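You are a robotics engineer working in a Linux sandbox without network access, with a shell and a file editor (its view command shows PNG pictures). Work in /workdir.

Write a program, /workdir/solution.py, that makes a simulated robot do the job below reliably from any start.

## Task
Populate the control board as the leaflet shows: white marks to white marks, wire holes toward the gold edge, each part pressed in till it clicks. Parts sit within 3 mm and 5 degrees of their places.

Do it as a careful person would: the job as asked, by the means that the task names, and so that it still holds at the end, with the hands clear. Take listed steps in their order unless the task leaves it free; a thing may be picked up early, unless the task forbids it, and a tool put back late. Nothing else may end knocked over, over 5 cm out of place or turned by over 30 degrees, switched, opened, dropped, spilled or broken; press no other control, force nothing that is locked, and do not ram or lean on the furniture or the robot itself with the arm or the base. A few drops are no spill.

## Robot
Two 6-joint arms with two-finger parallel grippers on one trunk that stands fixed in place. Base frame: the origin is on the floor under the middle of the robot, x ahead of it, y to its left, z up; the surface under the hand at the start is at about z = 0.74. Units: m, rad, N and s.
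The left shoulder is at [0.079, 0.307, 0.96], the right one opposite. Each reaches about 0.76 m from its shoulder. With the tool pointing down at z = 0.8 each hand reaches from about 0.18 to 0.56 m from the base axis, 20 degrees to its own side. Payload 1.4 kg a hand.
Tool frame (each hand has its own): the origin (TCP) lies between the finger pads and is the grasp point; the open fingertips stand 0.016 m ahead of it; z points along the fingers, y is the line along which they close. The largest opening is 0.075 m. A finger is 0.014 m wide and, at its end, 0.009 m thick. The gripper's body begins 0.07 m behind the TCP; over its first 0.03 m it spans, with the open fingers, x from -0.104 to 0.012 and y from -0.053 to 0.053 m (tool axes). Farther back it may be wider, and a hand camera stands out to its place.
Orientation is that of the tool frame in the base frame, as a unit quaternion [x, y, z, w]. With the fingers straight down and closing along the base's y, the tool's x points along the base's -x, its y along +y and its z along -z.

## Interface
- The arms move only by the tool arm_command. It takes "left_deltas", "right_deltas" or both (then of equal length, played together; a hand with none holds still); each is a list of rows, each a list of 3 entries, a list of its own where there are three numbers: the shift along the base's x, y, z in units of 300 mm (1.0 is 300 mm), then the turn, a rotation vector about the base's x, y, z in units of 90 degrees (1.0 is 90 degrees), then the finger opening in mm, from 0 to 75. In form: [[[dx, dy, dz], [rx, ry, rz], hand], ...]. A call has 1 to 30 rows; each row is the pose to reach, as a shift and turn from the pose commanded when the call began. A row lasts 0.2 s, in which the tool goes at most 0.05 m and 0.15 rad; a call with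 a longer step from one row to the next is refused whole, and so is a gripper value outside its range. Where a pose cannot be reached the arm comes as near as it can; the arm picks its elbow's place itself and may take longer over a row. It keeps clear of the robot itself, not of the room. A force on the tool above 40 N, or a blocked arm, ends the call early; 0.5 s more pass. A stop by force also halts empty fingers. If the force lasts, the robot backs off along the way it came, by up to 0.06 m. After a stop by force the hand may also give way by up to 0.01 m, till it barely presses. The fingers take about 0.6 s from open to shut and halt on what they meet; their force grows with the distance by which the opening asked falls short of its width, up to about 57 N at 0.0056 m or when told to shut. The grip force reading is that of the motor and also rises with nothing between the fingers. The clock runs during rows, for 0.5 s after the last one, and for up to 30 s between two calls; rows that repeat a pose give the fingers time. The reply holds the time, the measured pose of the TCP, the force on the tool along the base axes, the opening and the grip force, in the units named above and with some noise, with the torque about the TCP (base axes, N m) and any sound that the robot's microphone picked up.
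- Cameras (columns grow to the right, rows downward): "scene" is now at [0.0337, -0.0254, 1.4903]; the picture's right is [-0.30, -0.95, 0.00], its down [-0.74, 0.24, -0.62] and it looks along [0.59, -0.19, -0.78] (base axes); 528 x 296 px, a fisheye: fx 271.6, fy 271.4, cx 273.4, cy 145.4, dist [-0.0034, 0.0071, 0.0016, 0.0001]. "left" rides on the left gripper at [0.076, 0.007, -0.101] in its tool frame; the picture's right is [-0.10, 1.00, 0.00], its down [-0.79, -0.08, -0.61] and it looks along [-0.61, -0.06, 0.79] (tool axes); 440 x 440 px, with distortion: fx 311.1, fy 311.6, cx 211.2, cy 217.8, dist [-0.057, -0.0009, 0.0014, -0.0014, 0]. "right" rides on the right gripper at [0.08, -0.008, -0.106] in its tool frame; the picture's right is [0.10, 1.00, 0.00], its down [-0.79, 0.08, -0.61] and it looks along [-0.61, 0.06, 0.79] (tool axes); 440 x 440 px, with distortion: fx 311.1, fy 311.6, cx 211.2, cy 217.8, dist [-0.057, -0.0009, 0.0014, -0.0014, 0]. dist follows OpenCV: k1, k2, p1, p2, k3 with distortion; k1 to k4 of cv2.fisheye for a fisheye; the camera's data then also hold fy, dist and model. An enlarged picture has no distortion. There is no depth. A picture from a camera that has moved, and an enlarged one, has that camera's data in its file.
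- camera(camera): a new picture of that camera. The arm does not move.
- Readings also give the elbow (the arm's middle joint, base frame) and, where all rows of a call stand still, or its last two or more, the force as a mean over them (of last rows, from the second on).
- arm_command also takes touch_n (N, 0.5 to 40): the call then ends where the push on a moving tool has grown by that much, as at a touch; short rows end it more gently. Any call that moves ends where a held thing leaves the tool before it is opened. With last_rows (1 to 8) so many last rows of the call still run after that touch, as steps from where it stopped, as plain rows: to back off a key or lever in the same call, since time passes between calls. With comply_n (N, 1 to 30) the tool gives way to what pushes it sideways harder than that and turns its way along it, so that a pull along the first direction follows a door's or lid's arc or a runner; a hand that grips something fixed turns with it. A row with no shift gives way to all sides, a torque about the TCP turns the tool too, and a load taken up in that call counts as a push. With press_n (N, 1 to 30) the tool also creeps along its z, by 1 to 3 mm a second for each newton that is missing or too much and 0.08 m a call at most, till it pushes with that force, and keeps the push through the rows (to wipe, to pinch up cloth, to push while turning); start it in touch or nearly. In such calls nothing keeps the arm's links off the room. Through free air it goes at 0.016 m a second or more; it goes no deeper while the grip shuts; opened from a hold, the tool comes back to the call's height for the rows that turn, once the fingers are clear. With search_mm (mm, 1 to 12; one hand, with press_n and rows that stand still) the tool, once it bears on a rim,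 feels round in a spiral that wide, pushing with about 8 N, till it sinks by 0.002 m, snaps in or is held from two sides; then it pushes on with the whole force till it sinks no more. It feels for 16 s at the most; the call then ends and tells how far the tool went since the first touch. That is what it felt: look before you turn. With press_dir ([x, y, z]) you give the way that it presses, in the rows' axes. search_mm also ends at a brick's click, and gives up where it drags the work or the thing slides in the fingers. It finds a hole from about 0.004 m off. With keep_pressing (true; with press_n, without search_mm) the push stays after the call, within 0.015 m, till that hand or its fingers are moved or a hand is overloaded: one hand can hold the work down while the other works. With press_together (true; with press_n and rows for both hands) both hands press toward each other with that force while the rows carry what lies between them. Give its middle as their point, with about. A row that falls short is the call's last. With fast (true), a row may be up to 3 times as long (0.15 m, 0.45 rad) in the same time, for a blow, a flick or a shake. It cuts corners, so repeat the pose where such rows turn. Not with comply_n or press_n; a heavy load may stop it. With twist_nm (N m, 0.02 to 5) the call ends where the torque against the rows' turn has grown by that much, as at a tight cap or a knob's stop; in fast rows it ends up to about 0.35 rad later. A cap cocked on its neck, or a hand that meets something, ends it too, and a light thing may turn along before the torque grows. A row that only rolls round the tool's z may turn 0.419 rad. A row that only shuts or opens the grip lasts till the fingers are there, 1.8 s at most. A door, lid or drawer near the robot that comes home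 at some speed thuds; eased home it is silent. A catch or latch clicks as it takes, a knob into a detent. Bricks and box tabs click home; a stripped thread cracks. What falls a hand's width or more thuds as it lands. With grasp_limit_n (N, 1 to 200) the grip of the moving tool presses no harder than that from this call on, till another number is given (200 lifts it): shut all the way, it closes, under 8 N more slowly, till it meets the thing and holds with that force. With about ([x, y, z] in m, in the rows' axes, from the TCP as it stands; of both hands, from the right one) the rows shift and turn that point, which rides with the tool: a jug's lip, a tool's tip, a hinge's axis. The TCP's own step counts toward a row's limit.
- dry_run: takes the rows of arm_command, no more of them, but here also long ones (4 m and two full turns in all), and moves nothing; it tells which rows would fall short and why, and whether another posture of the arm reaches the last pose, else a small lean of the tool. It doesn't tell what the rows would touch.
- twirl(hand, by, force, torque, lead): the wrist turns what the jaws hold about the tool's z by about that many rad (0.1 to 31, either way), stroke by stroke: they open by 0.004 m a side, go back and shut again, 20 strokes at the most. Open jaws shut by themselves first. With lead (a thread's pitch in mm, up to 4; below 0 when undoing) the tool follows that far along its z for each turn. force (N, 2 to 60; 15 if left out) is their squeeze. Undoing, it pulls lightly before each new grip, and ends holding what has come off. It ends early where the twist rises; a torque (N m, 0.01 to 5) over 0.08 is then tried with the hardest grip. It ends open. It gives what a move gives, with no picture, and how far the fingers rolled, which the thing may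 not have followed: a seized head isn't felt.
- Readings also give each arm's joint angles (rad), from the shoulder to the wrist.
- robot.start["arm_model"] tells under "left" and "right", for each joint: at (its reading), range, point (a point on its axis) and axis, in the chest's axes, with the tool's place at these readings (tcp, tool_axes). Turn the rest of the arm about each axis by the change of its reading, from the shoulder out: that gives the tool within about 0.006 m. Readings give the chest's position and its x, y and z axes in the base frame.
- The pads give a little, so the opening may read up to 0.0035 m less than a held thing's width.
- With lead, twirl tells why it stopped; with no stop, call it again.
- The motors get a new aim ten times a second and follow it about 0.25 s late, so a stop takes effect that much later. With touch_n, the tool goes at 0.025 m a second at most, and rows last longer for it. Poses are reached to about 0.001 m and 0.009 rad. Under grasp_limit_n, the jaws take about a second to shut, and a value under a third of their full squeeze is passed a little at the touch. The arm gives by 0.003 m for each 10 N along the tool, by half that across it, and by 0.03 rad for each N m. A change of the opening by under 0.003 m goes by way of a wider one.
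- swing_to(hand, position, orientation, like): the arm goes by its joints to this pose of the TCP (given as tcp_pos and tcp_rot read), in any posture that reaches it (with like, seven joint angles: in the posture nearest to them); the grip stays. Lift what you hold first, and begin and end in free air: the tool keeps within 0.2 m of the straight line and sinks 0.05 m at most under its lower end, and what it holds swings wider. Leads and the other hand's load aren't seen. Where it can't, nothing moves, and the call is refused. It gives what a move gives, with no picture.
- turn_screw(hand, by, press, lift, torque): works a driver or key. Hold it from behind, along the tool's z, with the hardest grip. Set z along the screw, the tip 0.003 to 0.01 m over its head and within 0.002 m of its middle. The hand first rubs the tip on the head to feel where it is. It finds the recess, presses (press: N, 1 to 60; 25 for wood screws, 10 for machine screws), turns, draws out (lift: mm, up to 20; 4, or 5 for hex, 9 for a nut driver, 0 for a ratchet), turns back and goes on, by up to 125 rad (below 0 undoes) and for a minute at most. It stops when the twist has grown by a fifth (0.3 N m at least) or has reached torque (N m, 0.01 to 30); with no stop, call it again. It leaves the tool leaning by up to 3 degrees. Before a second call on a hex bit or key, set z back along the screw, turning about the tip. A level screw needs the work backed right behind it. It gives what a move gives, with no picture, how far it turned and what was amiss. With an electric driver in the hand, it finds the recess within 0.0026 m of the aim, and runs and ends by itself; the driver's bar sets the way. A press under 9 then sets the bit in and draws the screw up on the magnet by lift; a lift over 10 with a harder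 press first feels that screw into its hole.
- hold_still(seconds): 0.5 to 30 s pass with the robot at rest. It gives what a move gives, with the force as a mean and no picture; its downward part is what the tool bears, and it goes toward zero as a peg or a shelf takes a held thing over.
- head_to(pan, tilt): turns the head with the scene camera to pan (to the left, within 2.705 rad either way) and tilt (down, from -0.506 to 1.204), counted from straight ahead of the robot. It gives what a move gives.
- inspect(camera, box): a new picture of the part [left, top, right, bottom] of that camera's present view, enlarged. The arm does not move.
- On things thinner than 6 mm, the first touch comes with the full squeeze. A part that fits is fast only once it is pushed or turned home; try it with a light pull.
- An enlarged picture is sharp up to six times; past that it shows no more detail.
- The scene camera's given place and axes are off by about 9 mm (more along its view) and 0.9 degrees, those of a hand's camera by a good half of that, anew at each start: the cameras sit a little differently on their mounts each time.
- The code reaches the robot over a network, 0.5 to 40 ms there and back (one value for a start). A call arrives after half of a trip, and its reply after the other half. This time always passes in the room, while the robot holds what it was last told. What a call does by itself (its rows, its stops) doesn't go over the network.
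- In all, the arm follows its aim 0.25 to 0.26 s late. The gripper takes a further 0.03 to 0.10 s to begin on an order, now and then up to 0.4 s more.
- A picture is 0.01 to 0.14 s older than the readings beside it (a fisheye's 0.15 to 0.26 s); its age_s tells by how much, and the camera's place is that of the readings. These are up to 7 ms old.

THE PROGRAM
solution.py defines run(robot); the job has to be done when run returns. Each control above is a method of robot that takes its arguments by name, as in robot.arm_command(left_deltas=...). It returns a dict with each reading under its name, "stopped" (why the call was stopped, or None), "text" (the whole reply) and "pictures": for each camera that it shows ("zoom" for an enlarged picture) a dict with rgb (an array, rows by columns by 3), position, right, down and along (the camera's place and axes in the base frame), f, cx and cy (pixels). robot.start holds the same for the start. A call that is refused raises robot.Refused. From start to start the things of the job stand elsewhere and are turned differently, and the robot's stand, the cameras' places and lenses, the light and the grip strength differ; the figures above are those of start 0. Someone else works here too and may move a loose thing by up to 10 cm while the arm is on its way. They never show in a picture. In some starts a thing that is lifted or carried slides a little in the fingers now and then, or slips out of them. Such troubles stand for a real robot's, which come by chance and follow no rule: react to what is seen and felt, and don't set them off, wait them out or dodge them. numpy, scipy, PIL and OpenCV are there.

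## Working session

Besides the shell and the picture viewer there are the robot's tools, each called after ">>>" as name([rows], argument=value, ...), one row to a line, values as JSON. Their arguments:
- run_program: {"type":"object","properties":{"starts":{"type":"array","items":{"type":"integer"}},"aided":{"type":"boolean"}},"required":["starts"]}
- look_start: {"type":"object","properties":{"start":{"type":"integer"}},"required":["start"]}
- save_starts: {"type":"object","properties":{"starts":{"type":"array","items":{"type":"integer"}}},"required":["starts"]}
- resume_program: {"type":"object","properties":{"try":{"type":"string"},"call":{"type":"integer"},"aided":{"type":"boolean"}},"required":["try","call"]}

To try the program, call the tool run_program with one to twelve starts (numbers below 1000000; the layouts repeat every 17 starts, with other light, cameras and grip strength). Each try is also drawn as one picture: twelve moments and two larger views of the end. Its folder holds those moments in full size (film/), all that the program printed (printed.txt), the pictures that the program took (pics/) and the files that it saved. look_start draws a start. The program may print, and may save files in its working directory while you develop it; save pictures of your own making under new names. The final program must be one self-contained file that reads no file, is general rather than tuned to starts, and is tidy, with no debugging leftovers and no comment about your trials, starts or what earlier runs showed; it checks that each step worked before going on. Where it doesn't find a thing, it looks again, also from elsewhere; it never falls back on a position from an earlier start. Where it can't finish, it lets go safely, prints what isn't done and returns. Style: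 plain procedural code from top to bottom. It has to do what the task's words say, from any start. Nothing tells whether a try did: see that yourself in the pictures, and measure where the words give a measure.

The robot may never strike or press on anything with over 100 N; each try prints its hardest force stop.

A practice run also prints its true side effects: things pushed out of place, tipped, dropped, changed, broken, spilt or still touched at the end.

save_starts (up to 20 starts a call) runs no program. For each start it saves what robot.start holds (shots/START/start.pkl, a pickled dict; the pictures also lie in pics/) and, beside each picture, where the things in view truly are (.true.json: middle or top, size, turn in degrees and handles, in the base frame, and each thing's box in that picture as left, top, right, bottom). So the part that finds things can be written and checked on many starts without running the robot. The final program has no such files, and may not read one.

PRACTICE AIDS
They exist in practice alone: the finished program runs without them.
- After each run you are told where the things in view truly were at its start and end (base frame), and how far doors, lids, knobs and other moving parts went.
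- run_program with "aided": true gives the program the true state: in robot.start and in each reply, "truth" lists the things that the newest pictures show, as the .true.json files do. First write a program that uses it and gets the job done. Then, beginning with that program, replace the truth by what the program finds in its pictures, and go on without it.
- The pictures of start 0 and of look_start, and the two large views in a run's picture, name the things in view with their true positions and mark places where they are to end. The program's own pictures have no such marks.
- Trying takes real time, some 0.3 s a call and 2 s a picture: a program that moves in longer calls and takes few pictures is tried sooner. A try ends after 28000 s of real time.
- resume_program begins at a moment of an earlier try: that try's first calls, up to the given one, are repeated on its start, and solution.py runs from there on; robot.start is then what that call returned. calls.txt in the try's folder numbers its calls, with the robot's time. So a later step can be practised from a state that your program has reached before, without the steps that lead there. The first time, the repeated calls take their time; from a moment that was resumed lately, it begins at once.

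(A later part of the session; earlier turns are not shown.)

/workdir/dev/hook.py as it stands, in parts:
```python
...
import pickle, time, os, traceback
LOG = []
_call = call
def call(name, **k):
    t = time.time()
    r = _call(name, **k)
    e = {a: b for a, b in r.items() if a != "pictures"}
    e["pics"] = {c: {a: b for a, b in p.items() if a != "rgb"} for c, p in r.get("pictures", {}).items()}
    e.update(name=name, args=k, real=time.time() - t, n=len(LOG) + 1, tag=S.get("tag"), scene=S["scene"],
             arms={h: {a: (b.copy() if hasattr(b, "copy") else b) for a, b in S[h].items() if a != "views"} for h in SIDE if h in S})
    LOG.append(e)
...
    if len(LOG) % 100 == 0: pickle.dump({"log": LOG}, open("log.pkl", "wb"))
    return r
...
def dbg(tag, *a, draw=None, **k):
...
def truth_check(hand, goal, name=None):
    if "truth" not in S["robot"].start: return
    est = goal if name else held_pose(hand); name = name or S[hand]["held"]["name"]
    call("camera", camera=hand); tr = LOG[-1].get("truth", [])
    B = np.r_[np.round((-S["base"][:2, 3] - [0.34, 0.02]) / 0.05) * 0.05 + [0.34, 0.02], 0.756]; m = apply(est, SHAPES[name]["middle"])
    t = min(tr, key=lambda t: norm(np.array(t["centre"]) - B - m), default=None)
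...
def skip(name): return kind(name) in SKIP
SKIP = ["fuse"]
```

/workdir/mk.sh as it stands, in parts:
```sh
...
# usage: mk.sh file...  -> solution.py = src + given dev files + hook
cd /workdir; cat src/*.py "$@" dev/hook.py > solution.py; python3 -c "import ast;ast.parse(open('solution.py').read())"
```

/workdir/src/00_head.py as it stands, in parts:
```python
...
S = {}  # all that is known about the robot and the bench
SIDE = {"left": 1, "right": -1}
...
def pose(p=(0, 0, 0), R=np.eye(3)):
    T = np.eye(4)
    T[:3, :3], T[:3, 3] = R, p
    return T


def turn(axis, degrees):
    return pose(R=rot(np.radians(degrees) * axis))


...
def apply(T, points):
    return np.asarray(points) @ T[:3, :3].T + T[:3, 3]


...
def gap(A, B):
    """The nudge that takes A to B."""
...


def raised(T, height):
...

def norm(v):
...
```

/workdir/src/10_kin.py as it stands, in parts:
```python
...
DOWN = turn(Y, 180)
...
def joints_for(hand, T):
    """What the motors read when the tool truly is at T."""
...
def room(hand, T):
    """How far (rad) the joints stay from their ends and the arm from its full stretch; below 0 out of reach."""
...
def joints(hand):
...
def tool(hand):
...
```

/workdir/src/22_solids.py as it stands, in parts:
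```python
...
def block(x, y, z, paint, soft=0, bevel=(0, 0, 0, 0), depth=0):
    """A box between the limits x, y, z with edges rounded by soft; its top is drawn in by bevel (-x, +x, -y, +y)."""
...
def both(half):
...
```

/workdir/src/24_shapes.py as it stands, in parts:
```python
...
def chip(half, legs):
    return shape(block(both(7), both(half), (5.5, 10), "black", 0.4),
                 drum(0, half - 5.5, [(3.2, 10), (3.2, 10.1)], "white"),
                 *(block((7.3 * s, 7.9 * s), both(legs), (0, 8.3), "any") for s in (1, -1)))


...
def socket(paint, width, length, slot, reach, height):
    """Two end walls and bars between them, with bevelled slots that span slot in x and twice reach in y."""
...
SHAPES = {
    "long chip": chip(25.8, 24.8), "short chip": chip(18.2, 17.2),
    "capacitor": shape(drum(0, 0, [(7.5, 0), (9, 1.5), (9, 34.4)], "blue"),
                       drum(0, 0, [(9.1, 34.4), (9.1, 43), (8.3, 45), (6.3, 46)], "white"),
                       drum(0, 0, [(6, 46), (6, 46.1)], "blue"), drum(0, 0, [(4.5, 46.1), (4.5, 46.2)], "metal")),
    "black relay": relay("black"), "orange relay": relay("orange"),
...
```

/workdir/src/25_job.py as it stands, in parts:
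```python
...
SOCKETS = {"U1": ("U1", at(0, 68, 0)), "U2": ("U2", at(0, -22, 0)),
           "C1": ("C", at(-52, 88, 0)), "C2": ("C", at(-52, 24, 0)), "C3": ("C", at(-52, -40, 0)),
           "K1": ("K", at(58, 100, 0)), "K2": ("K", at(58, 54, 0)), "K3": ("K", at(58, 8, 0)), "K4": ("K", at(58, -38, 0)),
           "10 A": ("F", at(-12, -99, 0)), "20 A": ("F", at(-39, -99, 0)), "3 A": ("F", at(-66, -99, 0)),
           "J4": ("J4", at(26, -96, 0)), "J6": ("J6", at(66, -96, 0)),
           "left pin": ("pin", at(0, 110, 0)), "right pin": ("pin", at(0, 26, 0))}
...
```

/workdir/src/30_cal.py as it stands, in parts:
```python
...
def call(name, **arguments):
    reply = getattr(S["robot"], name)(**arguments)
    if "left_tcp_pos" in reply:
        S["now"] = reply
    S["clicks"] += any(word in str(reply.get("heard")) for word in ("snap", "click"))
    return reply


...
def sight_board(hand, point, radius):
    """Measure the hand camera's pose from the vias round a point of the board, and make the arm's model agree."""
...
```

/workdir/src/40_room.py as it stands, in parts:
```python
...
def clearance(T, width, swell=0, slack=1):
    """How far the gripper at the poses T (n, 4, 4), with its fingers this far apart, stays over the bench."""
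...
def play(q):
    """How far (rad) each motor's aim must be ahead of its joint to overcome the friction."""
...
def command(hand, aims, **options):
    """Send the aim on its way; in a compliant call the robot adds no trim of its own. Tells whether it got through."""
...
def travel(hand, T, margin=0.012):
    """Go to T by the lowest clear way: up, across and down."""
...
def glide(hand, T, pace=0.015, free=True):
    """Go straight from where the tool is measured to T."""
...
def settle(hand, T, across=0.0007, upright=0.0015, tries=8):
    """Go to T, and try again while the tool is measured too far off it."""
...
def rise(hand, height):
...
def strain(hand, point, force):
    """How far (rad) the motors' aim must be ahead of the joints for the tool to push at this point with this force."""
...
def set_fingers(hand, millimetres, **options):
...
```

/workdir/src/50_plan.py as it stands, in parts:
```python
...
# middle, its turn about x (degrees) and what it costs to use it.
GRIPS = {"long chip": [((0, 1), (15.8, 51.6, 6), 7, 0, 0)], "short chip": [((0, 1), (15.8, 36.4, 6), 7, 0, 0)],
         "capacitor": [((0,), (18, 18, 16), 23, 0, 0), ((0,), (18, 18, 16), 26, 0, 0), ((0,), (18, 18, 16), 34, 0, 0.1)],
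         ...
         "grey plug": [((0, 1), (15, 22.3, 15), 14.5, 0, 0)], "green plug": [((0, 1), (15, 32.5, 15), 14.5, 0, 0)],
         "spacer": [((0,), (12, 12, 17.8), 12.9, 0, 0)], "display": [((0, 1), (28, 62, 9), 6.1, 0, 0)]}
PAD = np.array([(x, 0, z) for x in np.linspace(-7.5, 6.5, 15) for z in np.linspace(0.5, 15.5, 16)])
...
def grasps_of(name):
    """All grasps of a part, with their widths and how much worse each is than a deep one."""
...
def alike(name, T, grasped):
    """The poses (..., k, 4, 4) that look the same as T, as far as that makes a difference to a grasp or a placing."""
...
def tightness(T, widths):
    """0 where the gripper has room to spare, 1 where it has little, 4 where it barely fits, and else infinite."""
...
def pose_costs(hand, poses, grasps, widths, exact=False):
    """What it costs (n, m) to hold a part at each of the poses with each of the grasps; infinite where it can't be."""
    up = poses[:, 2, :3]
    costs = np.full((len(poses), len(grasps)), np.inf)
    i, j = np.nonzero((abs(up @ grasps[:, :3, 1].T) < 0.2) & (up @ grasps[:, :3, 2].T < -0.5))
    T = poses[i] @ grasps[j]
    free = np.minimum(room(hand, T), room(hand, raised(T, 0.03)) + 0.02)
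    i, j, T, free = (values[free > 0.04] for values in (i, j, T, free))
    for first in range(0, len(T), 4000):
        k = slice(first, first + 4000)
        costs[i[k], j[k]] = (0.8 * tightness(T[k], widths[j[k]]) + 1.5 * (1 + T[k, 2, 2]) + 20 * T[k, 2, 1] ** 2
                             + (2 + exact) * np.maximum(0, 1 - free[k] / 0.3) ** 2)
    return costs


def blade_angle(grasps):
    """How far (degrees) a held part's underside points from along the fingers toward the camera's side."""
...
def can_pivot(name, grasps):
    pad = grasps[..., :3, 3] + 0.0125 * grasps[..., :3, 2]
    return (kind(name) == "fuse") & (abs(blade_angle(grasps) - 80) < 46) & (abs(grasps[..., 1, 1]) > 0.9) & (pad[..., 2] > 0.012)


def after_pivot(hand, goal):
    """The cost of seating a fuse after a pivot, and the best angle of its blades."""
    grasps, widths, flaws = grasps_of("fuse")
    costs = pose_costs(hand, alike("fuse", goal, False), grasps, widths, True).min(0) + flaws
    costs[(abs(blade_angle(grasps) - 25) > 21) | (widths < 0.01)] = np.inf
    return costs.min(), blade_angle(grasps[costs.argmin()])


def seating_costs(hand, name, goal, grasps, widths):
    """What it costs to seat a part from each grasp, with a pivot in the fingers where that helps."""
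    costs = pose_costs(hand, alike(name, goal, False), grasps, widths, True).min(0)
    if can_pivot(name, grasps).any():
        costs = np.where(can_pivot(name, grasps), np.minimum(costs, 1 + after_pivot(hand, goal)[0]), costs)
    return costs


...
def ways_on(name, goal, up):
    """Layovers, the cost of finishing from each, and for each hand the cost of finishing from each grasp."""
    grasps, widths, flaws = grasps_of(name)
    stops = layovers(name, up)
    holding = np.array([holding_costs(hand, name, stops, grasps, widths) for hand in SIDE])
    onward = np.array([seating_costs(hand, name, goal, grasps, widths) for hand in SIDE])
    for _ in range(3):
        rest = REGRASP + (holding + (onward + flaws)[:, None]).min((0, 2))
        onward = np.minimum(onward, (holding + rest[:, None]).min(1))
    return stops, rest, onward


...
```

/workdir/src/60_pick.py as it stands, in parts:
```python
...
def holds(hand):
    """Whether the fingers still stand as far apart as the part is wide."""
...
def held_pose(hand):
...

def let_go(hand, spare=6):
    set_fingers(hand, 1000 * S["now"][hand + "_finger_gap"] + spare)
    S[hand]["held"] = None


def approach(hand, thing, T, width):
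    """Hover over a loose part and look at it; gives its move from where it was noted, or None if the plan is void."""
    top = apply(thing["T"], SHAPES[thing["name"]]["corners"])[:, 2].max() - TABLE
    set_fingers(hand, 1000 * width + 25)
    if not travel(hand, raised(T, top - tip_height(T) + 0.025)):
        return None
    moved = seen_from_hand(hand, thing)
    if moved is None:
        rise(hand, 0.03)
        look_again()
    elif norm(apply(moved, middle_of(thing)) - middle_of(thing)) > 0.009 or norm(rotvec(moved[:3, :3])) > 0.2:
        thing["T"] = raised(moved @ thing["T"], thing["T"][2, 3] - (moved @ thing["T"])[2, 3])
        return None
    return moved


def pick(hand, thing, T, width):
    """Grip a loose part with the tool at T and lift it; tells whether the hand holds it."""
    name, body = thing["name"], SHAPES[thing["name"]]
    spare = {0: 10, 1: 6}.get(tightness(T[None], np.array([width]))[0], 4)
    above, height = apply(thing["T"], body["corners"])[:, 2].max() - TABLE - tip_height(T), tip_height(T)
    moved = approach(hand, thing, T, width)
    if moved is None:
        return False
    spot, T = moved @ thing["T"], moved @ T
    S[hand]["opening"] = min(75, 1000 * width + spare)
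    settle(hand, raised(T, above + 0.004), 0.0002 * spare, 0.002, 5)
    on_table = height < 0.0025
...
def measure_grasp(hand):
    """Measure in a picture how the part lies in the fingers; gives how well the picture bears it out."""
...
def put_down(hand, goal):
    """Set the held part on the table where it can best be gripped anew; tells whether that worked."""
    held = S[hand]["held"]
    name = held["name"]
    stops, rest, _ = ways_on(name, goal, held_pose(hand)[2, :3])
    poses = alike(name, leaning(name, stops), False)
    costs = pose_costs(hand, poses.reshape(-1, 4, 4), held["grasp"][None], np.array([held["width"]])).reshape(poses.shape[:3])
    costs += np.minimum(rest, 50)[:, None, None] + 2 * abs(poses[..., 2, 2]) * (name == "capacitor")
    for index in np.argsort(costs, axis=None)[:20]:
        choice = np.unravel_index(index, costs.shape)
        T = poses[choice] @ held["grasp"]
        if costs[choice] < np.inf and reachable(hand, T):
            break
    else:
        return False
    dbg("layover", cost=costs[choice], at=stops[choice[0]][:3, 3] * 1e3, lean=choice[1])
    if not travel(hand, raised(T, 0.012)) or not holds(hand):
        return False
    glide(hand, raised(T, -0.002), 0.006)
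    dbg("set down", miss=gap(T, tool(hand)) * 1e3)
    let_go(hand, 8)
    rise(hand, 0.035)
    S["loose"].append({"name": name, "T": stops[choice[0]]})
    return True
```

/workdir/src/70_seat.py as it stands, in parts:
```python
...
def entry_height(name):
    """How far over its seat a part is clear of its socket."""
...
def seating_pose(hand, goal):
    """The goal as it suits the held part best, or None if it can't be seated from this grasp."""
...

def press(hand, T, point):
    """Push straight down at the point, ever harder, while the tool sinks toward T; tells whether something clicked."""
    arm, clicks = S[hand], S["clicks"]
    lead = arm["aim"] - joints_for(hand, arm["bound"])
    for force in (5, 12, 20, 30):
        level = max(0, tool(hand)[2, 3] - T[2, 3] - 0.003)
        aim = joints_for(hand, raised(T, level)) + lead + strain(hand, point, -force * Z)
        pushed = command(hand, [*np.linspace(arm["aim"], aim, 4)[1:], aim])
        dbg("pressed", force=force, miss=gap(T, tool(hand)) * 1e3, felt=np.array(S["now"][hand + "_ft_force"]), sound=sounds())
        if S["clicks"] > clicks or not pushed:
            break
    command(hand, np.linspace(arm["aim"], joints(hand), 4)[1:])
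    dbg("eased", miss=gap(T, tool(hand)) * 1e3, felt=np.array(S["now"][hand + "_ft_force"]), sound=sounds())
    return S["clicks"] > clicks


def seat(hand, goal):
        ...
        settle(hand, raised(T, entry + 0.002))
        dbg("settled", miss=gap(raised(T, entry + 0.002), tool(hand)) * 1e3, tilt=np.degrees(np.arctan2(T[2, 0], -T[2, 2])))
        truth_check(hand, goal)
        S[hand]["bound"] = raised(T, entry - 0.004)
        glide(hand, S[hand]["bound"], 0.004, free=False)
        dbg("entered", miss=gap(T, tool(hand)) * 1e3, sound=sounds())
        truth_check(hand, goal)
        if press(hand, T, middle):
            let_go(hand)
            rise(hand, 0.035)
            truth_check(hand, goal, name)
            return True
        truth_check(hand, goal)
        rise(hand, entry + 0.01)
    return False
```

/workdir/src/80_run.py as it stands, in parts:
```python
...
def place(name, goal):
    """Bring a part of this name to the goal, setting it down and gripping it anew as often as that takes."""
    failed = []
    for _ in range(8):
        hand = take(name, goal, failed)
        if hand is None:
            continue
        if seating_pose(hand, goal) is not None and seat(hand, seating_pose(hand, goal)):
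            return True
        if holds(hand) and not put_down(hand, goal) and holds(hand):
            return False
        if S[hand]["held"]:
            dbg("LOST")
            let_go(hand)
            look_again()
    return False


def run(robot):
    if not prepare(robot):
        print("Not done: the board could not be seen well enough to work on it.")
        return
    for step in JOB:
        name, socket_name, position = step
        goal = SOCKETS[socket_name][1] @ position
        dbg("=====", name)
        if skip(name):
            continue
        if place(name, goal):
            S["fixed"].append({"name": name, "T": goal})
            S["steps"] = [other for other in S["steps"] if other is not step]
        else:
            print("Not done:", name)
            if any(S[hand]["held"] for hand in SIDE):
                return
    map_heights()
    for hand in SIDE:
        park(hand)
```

```bash
cd /workdir; python3 - <<'E'
def sub(p,*pairs):
    s=open(p).read()
    for a,b in pairs:
        assert a in s,(p,a)
        s=s.replace(a,b)
    open(p,'w').write(s)
open('/workdir/dev/ed.py','w').write('''def sub(p,*pairs):
    p='/workdir/'+p; s=open(p).read()
    for a,b in pairs:
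        assert s.count(a)==1,(p,a,s.count(a))
        s=s.replace(a,b)
    open(p,'w').write(s)
def between(p,a,b,new):
    p='/workdir/'+p; s=open(p).read(); i=s.index(a); j=s.index(b,i) if b else len(s)
    open(p,'w').write(s[:i]+new+s[j:])
''')
exec(open('/workdir/dev/ed.py').read())
sub('src/24_shapes.py',('block(both(7), both(half), (5.5, 10), "black", 0.4)','block(both(7.06), both(half), (5.3, 10), "black", 0.4)'),
    ('block((7.3 * s, 7.9 * s), both(legs)','block((7.45 * s, 8.05 * s), both(legs)'),
    ('chip(25.8, 24.8), "short chip": chip(18.2, 17.2)','chip(26, 25), "short chip": chip(18.4, 17.25)'))
sub('src/50_plan.py',('(15.8, 51.6, 6), 7, 0, 0)], "short chip": [((0, 1), (15.8, 36.4, 6), 7, 0, 0)]','(16, 52, 6), 7.3, 0, 0)], "short chip": [((0, 1), (16, 36.8, 6), 7.3, 0, 0)]'),
    ('"spacer": [((0,), (12, 12, 17.8), 12.9, 0, 0)], "display": [((0, 1), (28, 62, 9), 6.1, 0, 0)]','"spacer": [((0,), (12, 12, 13), 15.3, 0, 0)], "display": [((0,), (28, 62, 6.5), 7.35, 0, 0)]'),
    ('+ 1.5 * (1 + T[k, 2, 2]) + 20','+ (1.5 + 2 * exact) * (1 + T[k, 2, 2]) + 20'),
    ('(abs(blade_angle(grasps) - 80) < 46)','(abs(blade_angle(grasps) - 70) < 36)'))
between('src/50_plan.py','def after_pivot','def seating_costs','''def wipe(hand, start, end, hinge=0.0125 * Z, reach=0.0155):
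    """The tool's poses that swing a fuse's blades from one angle to another on the far wall of an empty socket, or None.

    The fuse turns about the hinge, a point of the tool that lies at reach from the blades' tips.
    """
    for tilt, wall in itertools.product((50, 45, 40), ("J6", "J4")):
        slant = np.radians(np.linspace(start, end, 7) - tilt)
        ahead = np.where(slant > 0, reach * np.sin(slant), (reach - 0.004) * np.tan(slant))
        places = np.c_[0.0085 + ahead, 0 * slant, 0.004 + reach * np.cos(np.maximum(slant, 0))]
        path = np.array([SOCKETS[wall][1] @ pose(p) @ turn(Y, -tilt) @ DOWN @ pose(-hinge) for p in places])
        if min(room(hand, path).min(), room(hand, raised(path, 0.03)).min()) > 0.1 and clearance(path, 0.019, 0, 0).min() > -0.002:
            return path
    return None


def after_pivot(hand, goal):
    """The cost of seating a fuse after a pivot, and the best angle of its blades."""
    grasps, widths, flaws = grasps_of("fuse")
    costs = pose_costs(hand, alike("fuse", goal, False), grasps, widths, True).min(0) + flaws
    costs[(abs(blade_angle(grasps) - 25) > 16) | (widths < 0.01) | (wipe(hand, 90, 20) is None)] = np.inf
    return costs.min(), blade_angle(grasps[costs.argmin()])


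''')
sub('src/50_plan.py',('np.minimum(costs, 1 + after_pivot(hand, goal)[0])','np.minimum(costs, blade_angle(grasps) / 90 + after_pivot(hand, goal)[0])'))
sub('src/30_cal.py',('''    S["clicks"] += any(word in str(reply.get("heard")) for word in ("snap", "click"))
''','''    heard = str(reply.get("heard"))
    S["clicks"] += ("snap" in heard or "click" in heard) - ("pop" in heard)
'''))
between('src/60_pick.py','def let_go','def approach','''def spare_room(T, width):
    """How much wider (mm) than a part the fingers can open with the tool at T."""
    return {0: 10, 1: 6}.get(tightness(T[None], np.array([width]))[0], 4)


def let_go(hand):
    width, S[hand]["held"] = S[hand]["held"]["width"], None
    set_fingers(hand, 1000 * width + spare_room(tool(hand), width) - 1)


''')
sub('src/60_pick.py',('spare = {0: 10, 1: 6}.get(tightness(T[None], np.array([width]))[0], 4)','spare = spare_room(T, width)'),
   ('    let_go(hand, 8)\n','    let_go(hand)\n'))
between('src/70_seat.py','def press(',None,'''def pivot(hand, goal):
    """Swing a fuse's blades toward the line of the fingers: grip it lightly and wipe them on a wall."""
    held = S[hand]["held"]
    measure_grasp(hand)
    pad = apply(held["grasp"], PAD / 1000)
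    touching = (abs(pad[:, 0]) < 0.003) & (abs(pad[:, 2] - 0.0135) < 0.0065)
    if not touching.any():
        return
    hinge, start, end = PAD[touching].mean(0) / 1000, blade_angle(held["grasp"]), after_pivot(hand, goal)[1]
    path = wipe(hand, start, end, hinge, apply(held["grasp"], hinge)[2])
    dbg("pivot", start=start, end=end, hinge=hinge * 1e3, reach=apply(held["grasp"], hinge)[2] * 1e3, ok=path is not None)
    if path is None or not travel(hand, pose([0.003, 0, 0.012]) @ path[0]) or not holds(hand):
        return
    dbg("board", ok=sight_board(hand, path[0][:3, 3] * [1, 1, 0] - 0.03 * X, 0.08))
    set_fingers(hand, 0, grasp_limit_n=5)
    settle(hand, pose(0.002 * X) @ path[0], 0.0015, 0.001, 3)
    for T in path[1:]:
        for _ in range(3):
            glide(hand, T, 0.005)
            dbg("   wipe", miss=gap(T, tool(hand)) * 1e3, felt=np.array(S["now"][hand + "_ft_force"]), grip=S["now"][hand + "_finger_force"])
            if norm(gap(tool(hand), T)[3:]) < 0.002:
                break
        truth_check(hand, goal)
    glide(hand, pose([0.008, 0, 0.004]) @ tool(hand))
    set_fingers(hand, 0, grasp_limit_n=200)
    rise(hand, 0.015)
    held["grasp"] = held["grasp"] @ pose(hinge) @ turn(Y, start - end) @ pose(-hinge)
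    if holds(hand):
        measure_grasp(hand)
        dbg("pivoted", angle=blade_angle(held["grasp"]))


def line_up(hand, goal):
    """Set the held part on the mouth of its socket; gives the tool's pose for the seated part, or None."""
    held = S[hand]["held"]
    entry, middle = entry_height(held["name"]), apply(goal, SHAPES[held["name"]]["middle"])
    if not holds(hand) or not (sight_board(hand, middle * [0.8, 0.8, 0], 0.06) or sight_board(hand, middle * [0.6, 0.6, 0], 0.11)):
        return None
    measure_grasp(hand)
    truth_check(hand, goal)
    place = seating_pose(hand, goal)
    if place is None:
        return None
    T = place @ held["grasp"]
    for tolerance in np.linspace(0.0009, 0.0015, 7):
        settle(hand, raised(T, entry + 0.003), 0.001, 0.0015, 3)
        glide(hand, raised(T, entry - 0.003), 0.004, free=False)
        miss = apply(held_pose(hand), SHAPES[held["name"]]["middle"]) - middle
        if abs(miss[:2]).max() < tolerance + 0.0006:
            dbg("board", ok=sight_board(hand, middle * [0.8, 0.8, 0], 0.06))
            miss = apply(held_pose(hand), SHAPES[held["name"]]["middle"]) - middle
        dbg("entered", miss=miss * 1e3, tilt=np.degrees(np.arctan2(T[2, 0], -T[2, 2])))
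        if abs(miss[:2]).max() < tolerance or miss[2] < entry - 0.0025:
            truth_check(hand, goal)
            break
    return T if holds(hand) else None


def press(hand, T, point, depth):
    """Push straight down at the point, ever harder, while the tool sinks by this depth to T or till something clicks."""
    arm, clicks = S[hand], S["clicks"]
    lead = np.clip((joints_for(hand, T) - joints_for(hand, raised(T, 0.005))) / 0.002, -1, 1) * play(joints(hand))
    for force in (5, 12, 19, 26):
        height = tool(hand)[2, 3] - T[2, 3]
        if S["clicks"] > clicks or force > 12 and height > 0.6 * depth:
            break
        aim = joints_for(hand, raised(T, max(0, height - 0.003))) + lead + strain(hand, point, -force * Z)
        pushed = command(hand, [*np.linspace(arm["aim"], aim, 4)[1:], aim])
        dbg("pressed", force=force, miss=gap(T, tool(hand)) * 1e3, felt=np.array(S["now"][hand + "_ft_force"]))
        if not pushed:
            break
    command(hand, np.linspace(arm["aim"], joints(hand), 4)[1:])
    dbg("eased", miss=gap(T, tool(hand)) * 1e3, felt=np.array(S["now"][hand + "_ft_force"]))


def caught(hand):
    """Whether the held part sticks in its socket. It is tried sideways, as a pull would lift the whole board."""
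    T, places = tool(hand), []
    for shift in (0.005, -0.005, 0):
        glide(hand, pose([shift, shift, 0]) @ T, 0.008, free=False)
        places.append(tool(hand)[:2, 3])
    dbg("wiggle", travel=norm(places[0] - places[1]) * 1e3)
    return norm(places[0] - places[1]) < 0.0075


def press_home(hand, T, point, clicks):
    """Leave a part in its socket. Till it has clicked, grip it higher and press again: the fingers may be in the way."""
    held = S[hand]["held"]
    if S["clicks"] <= clicks:
        press(hand, T, point, 1)
    short = max(0, tool(hand)[2, 3] - T[2, 3])
    let_go(hand)
    for higher in (0.003, 0.006, 0.009):
        if S["clicks"] <= clicks:
            dbg("regrip", higher=higher * 1e3)
            settle(hand, raised(T, short + higher), 0.0015, 0.001, 3)
            set_fingers(hand, 0)
            press(hand, raised(T, higher), point, 1)
            S[hand]["held"] = held
            let_go(hand)
    rise(hand, 0.035)


def seat(hand, goal):
    """Try to put the held part into its socket; tells whether it was left there."""
    held, clicks = S[hand]["held"], S["clicks"]
    entry, middle = entry_height(held["name"]), apply(goal, SHAPES[held["name"]]["middle"])
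    travel(hand, raised(goal @ held["grasp"], entry + 0.008))
    for _ in range(4):
        T = line_up(hand, goal)
        if T is None:
            return False
        press(hand, T, middle, entry)
        if S["clicks"] > clicks or caught(hand):
            press_home(hand, T, middle, clicks)
            truth_check(hand, goal, held["name"])
            return True
        truth_check(hand, goal)
        rise(hand, 0.01)
    return False
''')
sub('src/80_run.py',('''        if seating_pose(hand, goal) is not None and seat(''','''        for _ in range(3):
            if holds(hand) and can_pivot(name, S[hand]["held"]["grasp"]) and blade_angle(S[hand]["held"]["grasp"]) > 42:
                pivot(hand, goal)
        if seating_pose(hand, goal) is not None and seat('''),
 ('''            print("Not done:", name)
            if any(S[hand]["held"] for hand in SIDE):
                return
''','''            print("Not done:", name)
            return
'''))
sub('dev/hook.py',('''    t = time.time()
''','''    t = time.time()
    if t - T0 > LIMIT: raise RuntimeError("dev time limit")
'''),('LOG = []\n','LOG = []\nT0, LIMIT = time.time(), 1500\n'),('SKIP = ["fuse"]','SKIP = ["chip", "capacitor", "relay", "plug", "spacer", "display"]'),
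 ('T0, LIMIT = time.time(), 1500','T0, LIMIT = time.time(), 800'))
E
./mk.sh; cat dev/plan4.py dev/plan2.py
```

```text
exec(open('/workdir/dev/plan1.py').read().split("\nif __name__")[0])
def why(h,T,w):
    local=GRIPPER[:,:3]+np.outer(GRIPPER[:,3]/2*w,Y); P=apply(T,local); H=height_under(P,GRIPPER[:,4].astype(int)); c=P[:,2]-SLACK-H; i=c.argmin()
    return '%s room %.2f q %s clr %.1f at %s over %.0f'%(h[0],room(h,T),np.round(joints_for(h,T),2),c[i]*1e3,np.round(GRIPPER[i,:3]*1e3),H[i]*1e3)
def explain(th,sel):
    map_heights(th); G,W,F=grasps_of(th['name']); T=th['T']@G
    for i in np.flatnonzero((abs(T[:,2,1])<0.2)&(T[:,2,2]<-0.5)&sel(G,W,F,T)):
        h=max(SIDE,key=lambda h:room(h,T[i]))
        print('w%.0f tilt %.0f xdir %.0f'%(W[i]*1e3,tilt(T[i]),np.degrees(np.arctan2(T[i,1,0],T[i,0,0]))),why(h,T[i],W[i]))
if __name__=='__main__':
    s=int(sys.argv[1]); world(s)
    for name,sock,seat in JOB[:9]:
        th=[t for t in S['loose'] if t['name']==name][0]; S['loose']=[t for t in S['loose'] if t is not th]; S['fixed'].append(dict(name=name,T=SOCKETS[sock][1]@seat))
    for n in sys.argv[2:]:
        th=[t for t in S['loose'] if t['name']==n+' fuse'][0]; print(n,middle_of(th))
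        explain(th,lambda G,W,F,T:((F%1)<0.1)&(np.round(np.degrees(np.arctan2(T[:,2,0],-T[:,2,2])))%15==0)&(abs(T[:,2,0])<0.6))
exec(open("/workdir/dev/plan1.py").read().split("\nif __name__")[0])
KINDS=os.environ.get("K","capacitor fuse").split()
for s in map(int,sys.argv[1:]):
    world(s); print('layout',s,'base',S['base'][:3,3])
    for name,sock,seat in JOB:
        goal=SOCKETS[sock][1]@seat
        ths=[t for t in S['loose'] if t['name']==name]
        if kind(name) in KINDS:
          grasps,widths,flaws=grasps_of(name)
          for th in ths:
            map_heights(th)
            poses=alike(name,th['T'],True)
            for h in SIDE:
                p=(pose_costs(h,poses,grasps,widths)+flaws).min(0); q=seating_costs(h,name,goal,grasps,widths)
                ang=np.round(blade_angle(grasps)).astype(int)
                def rng(c):
                    a=ang[np.isfinite(c)]; 
                    if not len(a): return '-'
                    a=np.unique(a); cuts=np.flatnonzero(np.diff(a)>6)
                    return ' '.join('%d..%d'%(x[0],x[-1]) for x in np.split(a,cuts+1))
                print(sock,np.round(middle_of(th)[:2]*1e3),h[0],'pick',rng(p),'| seat',rng(q),'| both %.1f'%(p+q).min())
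        th=ths[0]
        S['loose']=[t for t in S['loose'] if t is not th]; S['fixed'].append(dict(name=name,T=goal))
```

```bash
cd /workdir && wc -l src/*.py dev/hook.py && cat mk.sh && cat dev/hook.py && cat src/70_seat.py src/80_run.py
```

```text
   64 src/00_head.py
   86 src/10_kin.py
  122 src/20_board.py
  138 src/22_solids.py
   80 src/24_shapes.py
   34 src/25_job.py
  114 src/26_find.py
  106 src/28_survey.py
  134 src/30_cal.py
  201 src/40_room.py
  180 src/50_plan.py
  154 src/60_pick.py
  143 src/70_seat.py
   95 src/80_run.py
   52 dev/hook.py
 1703 total
#!/bin/bash
# usage: mk.sh file...  -> solution.py = src + given dev files + hook
cd /workdir; cat src/*.py "$@" dev/hook.py > solution.py; python3 -c "import ast;ast.parse(open('solution.py').read())"

# ======== development logging (not part of the final program)
import pickle, time, os, traceback
LOG = []
T0, LIMIT = time.time(), 800
_call = call
def call(name, **k):
    t = time.time()
    if t - T0 > LIMIT: raise RuntimeError("dev time limit")
    r = _call(name, **k)
    e = {a: b for a, b in r.items() if a != "pictures"}
    e["pics"] = {c: {a: b for a, b in p.items() if a != "rgb"} for c, p in r.get("pictures", {}).items()}
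    e.update(name=name, args=k, real=time.time() - t, n=len(LOG) + 1, tag=S.get("tag"), scene=S["scene"],
             arms={h: {a: (b.copy() if hasattr(b, "copy") else b) for a, b in S[h].items() if a != "views"} for h in SIDE if h in S})
    LOG.append(e)
    if e.get("heard") or e.get("stopped") or "out of reach" in e.get("text", ""): dbg("      !", e.get("heard"), e.get("stopped"), [l for l in e["text"].split("\n") if "out of reach" in l])
    if len(LOG) % 100 == 0: pickle.dump({"log": LOG}, open("log.pkl", "wb"))
    return r
def note(**k):
    LOG[-1].setdefault("note", {}).update(k)
def snapshot():
    return pickle.dumps({k: v for k, v in S.items() if k not in ("robot", "now")})
_run = run
def run(robot):
    np.set_printoptions(precision=2, suppress=True, linewidth=200)
    try:
        _run(robot)
    except Exception:
        print(traceback.format_exc())
    finally:
        pickle.dump({"start": {a: b for a, b in robot.start.items() if a != "pictures"}, "log": LOG, "S": snapshot()}, open("log.pkl", "wb"))
SHOTS = []
def dbg(tag, *a, draw=None, **k):
    def f(v): return "%.2f" % v if isinstance(v, (float, np.floating)) else str(np.round(v, 1)) if isinstance(v, np.ndarray) else str(v)
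    line = " ".join([str(len(LOG)), tag, *map(str, a), *(n + "=" + f(v) for n, v in k.items())])
    if draw is not None:
        view, name, T = draw
        im = cv2.resize(np.ascontiguousarray(view["rgb"][..., ::-1]), None, fx=1.5, fy=1.5)
        for p in project(view, outline(view, SHAPES[name], T)[0]): cv2.circle(im, tuple(np.int32(((p + 0.5) * 1.5 - 0.5) * 16).tolist()), 12, (0, 0, 255), -1, cv2.LINE_AA, 4)
        cv2.imwrite("d%04d_%s.jpg" % (len(LOG), tag), im)
    open("dbg.txt", "a").write(line + "\n")
def sounds():
    return S["now"].get("heard"), S["now"]["stopped"]
def truth_check(hand, goal, name=None):
    if "truth" not in S["robot"].start: return
    est = goal if name else held_pose(hand); name = name or S[hand]["held"]["name"]
    call("camera", camera=hand); tr = LOG[-1].get("truth", [])
    B = np.r_[np.round((-S["base"][:2, 3] - [0.34, 0.02]) / 0.05) * 0.05 + [0.34, 0.02], 0.756]; m = apply(est, SHAPES[name]["middle"])
    t = min(tr, key=lambda t: norm(np.array(t["centre"]) - B - m), default=None)
    if t: dbg("   truth", t["name"], off_est=(np.array(t["centre"]) - B - m) * 1e3, off_goal=(np.array(t["centre"]) - B - apply(goal, SHAPES[name]["middle"])) * 1e3, yaw=t.get("yaw"), tilt=t.get("tilt"))
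def skip(name): return kind(name) in SKIP
SKIP = ["chip", "capacitor", "relay", "plug", "spacer", "display"]


# ---------------------------------------------------------------- seating a part

def entry_height(name):
    """How far over its seat a part is clear of its socket."""
    return 0.0145 if name == "capacitor" else 0.0055 if kind(name) in ("chip", "relay") else 0.0075


def seating_pose(hand, goal):
    """The goal as it suits the held part best, or None if it can't be seated from this grasp."""
    held = S[hand]["held"]
    poses = alike(held["name"], goal, False)
    if held["name"] in ROUND:
        twist = np.degrees(np.arctan2(held["grasp"][1, 1], held["grasp"][0, 1]))
        poses = poses @ turn(Z, -twist)
    for lenience in (0, 0.002, 0.004):
        costs = pose_costs(hand, raised(poses, lenience), held["grasp"][None], np.array([held["width"]]), True)[:, 0]
        if costs.min() < np.inf:
            return poses[costs.argmin()]
    return None


def pivot(hand, goal):
    """Swing a fuse's blades toward the line of the fingers: grip it lightly and wipe them on a wall."""
    held = S[hand]["held"]
    measure_grasp(hand)
    pad = apply(held["grasp"], PAD / 1000)
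    touching = (abs(pad[:, 0]) < 0.003) & (abs(pad[:, 2] - 0.0135) < 0.0065)
    if not touching.any():
        return
    hinge, start, end = PAD[touching].mean(0) / 1000, blade_angle(held["grasp"]), after_pivot(hand, goal)[1]
    path = wipe(hand, start, end, hinge, apply(held["grasp"], hinge)[2])
    dbg("pivot", start=start, end=end, hinge=hinge * 1e3, reach=apply(held["grasp"], hinge)[2] * 1e3, ok=path is not None)
    if path is None or not travel(hand, pose([0.003, 0, 0.012]) @ path[0]) or not holds(hand):
        return
    dbg("board", ok=sight_board(hand, path[0][:3, 3] * [1, 1, 0] - 0.03 * X, 0.08))
    set_fingers(hand, 0, grasp_limit_n=5)
    settle(hand, pose(0.002 * X) @ path[0], 0.0015, 0.001, 3)
    for T in path[1:]:
        for _ in range(3):
            glide(hand, T, 0.005)
            dbg("   wipe", miss=gap(T, tool(hand)) * 1e3, felt=np.array(S["now"][hand + "_ft_force"]), grip=S["now"][hand + "_finger_force"])
            if norm(gap(tool(hand), T)[3:]) < 0.002:
                break
        truth_check(hand, goal)
    glide(hand, pose([0.008, 0, 0.004]) @ tool(hand))
    set_fingers(hand, 0, grasp_limit_n=200)
    rise(hand, 0.015)
    held["grasp"] = held["grasp"] @ pose(hinge) @ turn(Y, start - end) @ pose(-hinge)
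    if holds(hand):
        measure_grasp(hand)
        dbg("pivoted", angle=blade_angle(held["grasp"]))


def line_up(hand, goal):
    """Set the held part on the mouth of its socket; gives the tool's pose for the seated part, or None."""
    held = S[hand]["held"]
    entry, middle = entry_height(held["name"]), apply(goal, SHAPES[held["name"]]["middle"])
    if not holds(hand) or not (sight_board(hand, middle * [0.8, 0.8, 0], 0.06) or sight_board(hand, middle * [0.6, 0.6, 0], 0.11)):
        return None
    measure_grasp(hand)
    truth_check(hand, goal)
    place = seating_pose(hand, goal)
    if place is None:
        return None
    T = place @ held["grasp"]
    for tolerance in np.linspace(0.0009, 0.0015, 7):
        settle(hand, raised(T, entry + 0.003), 0.001, 0.0015, 3)
        glide(hand, raised(T, entry - 0.003), 0.004, free=False)
        miss = apply(held_pose(hand), SHAPES[held["name"]]["middle"]) - middle
        if abs(miss[:2]).max() < tolerance + 0.0006:
            dbg("board", ok=sight_board(hand, middle * [0.8, 0.8, 0], 0.06))
            miss = apply(held_pose(hand), SHAPES[held["name"]]["middle"]) - middle
        dbg("entered", miss=miss * 1e3, tilt=np.degrees(np.arctan2(T[2, 0], -T[2, 2])))
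        if abs(miss[:2]).max() < tolerance or miss[2] < entry - 0.0025:
            truth_check(hand, goal)
            break
    return T if holds(hand) else None


def press(hand, T, point, depth):
    """Push straight down at the point, ever harder, while the tool sinks by this depth to T or till something clicks."""
    arm, clicks = S[hand], S["clicks"]
    lead = np.clip((joints_for(hand, T) - joints_for(hand, raised(T, 0.005))) / 0.002, -1, 1) * play(joints(hand))
    for force in (5, 12, 19, 26):
        height = tool(hand)[2, 3] - T[2, 3]
        if S["clicks"] > clicks or force > 12 and height > 0.6 * depth:
            break
        aim = joints_for(hand, raised(T, max(0, height - 0.003))) + lead + strain(hand, point, -force * Z)
        pushed = command(hand, [*np.linspace(arm["aim"], aim, 4)[1:], aim])
        dbg("pressed", force=force, miss=gap(T, tool(hand)) * 1e3, felt=np.array(S["now"][hand + "_ft_force"]))
        if not pushed:
            break
    command(hand, np.linspace(arm["aim"], joints(hand), 4)[1:])
    dbg("eased", miss=gap(T, tool(hand)) * 1e3, felt=np.array(S["now"][hand + "_ft_force"]))


def caught(hand):
    """Whether the held part sticks in its socket. It is tried sideways, as a pull would lift the whole board."""
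    T, places = tool(hand), []
    for shift in (0.005, -0.005, 0):
        glide(hand, pose([shift, shift, 0]) @ T, 0.008, free=False)
        places.append(tool(hand)[:2, 3])
    dbg("wiggle", travel=norm(places[0] - places[1]) * 1e3)
    return norm(places[0] - places[1]) < 0.0075


def press_home(hand, T, point, clicks):
    """Leave a part in its socket. Till it has clicked, grip it higher and press again: the fingers may be in the way."""
    held = S[hand]["held"]
    if S["clicks"] <= clicks:
        press(hand, T, point, 1)
    short = max(0, tool(hand)[2, 3] - T[2, 3])
    let_go(hand)
    for higher in (0.003, 0.006, 0.009):
        if S["clicks"] <= clicks:
            dbg("regrip", higher=higher * 1e3)
            settle(hand, raised(T, short + higher), 0.0015, 0.001, 3)
            set_fingers(hand, 0)
            press(hand, raised(T, higher), point, 1)
            S[hand]["held"] = held
            let_go(hand)
    rise(hand, 0.035)


def seat(hand, goal):
    """Try to put the held part into its socket; tells whether it was left there."""
    held, clicks = S[hand]["held"], S["clicks"]
    entry, middle = entry_height(held["name"]), apply(goal, SHAPES[held["name"]]["middle"])
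    travel(hand, raised(goal @ held["grasp"], entry + 0.008))
    for _ in range(4):
        T = line_up(hand, goal)
        if T is None:
            return False
        press(hand, T, middle, entry)
        if S["clicks"] > clicks or caught(hand):
            press_home(hand, T, middle, clicks)
            truth_check(hand, goal, held["name"])
            return True
        truth_check(hand, goal)
        rise(hand, 0.01)
    return False


# ---------------------------------------------------------------- the job

def prepare(robot):
    """Find the board and all that is on the bench, and calibrate both arms; tells whether that worked."""
    set_up(robot)
    S["steps"] = list(JOB)
    for hand in SIDE:
        park(hand)
    S["base"] = find_board()
    if S["base"] is None:
        return False
    for hand in SIDE:
        S[hand]["base"] = S["base"]
    view = look_over()
    leaflet = find_leaflet(view)
    S["fixed"] += [{"name": "leaflet", "T": leaflet}] * (leaflet is not None)
    S["fixed"] += survey(view, ["capacitor rack", "fuse rack"])
    S["loose"] = survey(view, [step[0] for step in JOB])
    map_heights()
    for hand in SIDE:
        if not learn_arm(hand):
            return False
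        park(hand)
        dbg("learnt", hand, n=len(S[hand]["views"]), fit=S[hand]["fit"] * 1e3)
    S["base"] = pose(np.mean([apply(S[hand]["base"], CHEST) for hand in SIDE], 0) - CHEST)
    return True


def take(name, goal, failed):
    """Pick up the part of this name that is easiest to bring to the goal; gives the hand that holds it, or None."""
    choices = [(cost + 2 * sum(norm(gap(T, other) * [1, 1, 1, 30, 30, 30]) < 0.35 for other in failed), hand, T, width, thing)
               for thing in S["loose"] if thing["name"] == name for cost, hand, T, width in grasp_choices(thing, goal)]
    for cost, hand, T, width, thing in sorted(choices, key=lambda choice: choice[0]):
        if reachable(hand, T):
            break
    else:
        dbg("no choice", len(choices))
        map_heights()
        look_again()
        return None
    dbg("choice", hand, cost=cost, tilt=np.degrees(np.arctan2(T[2, 0], -T[2, 2])), width=width * 1e3, at=middle_of(thing) * 1e3)
    map_heights()
    park("left" if hand == "right" else "right")
    map_heights(but=thing)
    noted = thing["T"]
    if pick(hand, thing, T, width):
        S["loose"] = [other for other in S["loose"] if other is not thing]
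        return hand
    S[hand]["held"] = None
    failed += [T] * (thing["T"] is noted)
    return None


def place(name, goal):
    """Bring a part of this name to the goal, setting it down and gripping it anew as often as that takes."""
    failed = []
    for _ in range(8):
        hand = take(name, goal, failed)
        if hand is None:
            continue
        for _ in range(3):
            if holds(hand) and can_pivot(name, S[hand]["held"]["grasp"]) and blade_angle(S[hand]["held"]["grasp"]) > 42:
                pivot(hand, goal)
        if seating_pose(hand, goal) is not None and seat(hand, seating_pose(hand, goal)):
            return True
        if holds(hand) and not put_down(hand, goal) and holds(hand):
            return False
        if S[hand]["held"]:
            dbg("LOST")
            let_go(hand)
            look_again()
    return False


def run(robot):
    if not prepare(robot):
        print("Not done: the board could not be seen well enough to work on it.")
        return
    for step in JOB:
        name, socket_name, position = step
        goal = SOCKETS[socket_name][1] @ position
        dbg("=====", name)
        if skip(name):
            continue
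        if place(name, goal):
            S["fixed"].append({"name": name, "T": goal})
            S["steps"] = [other for other in S["steps"] if other is not step]
        else:
            print("Not done:", name)
            return
    map_heights()
    for hand in SIDE:
        park(hand)
```

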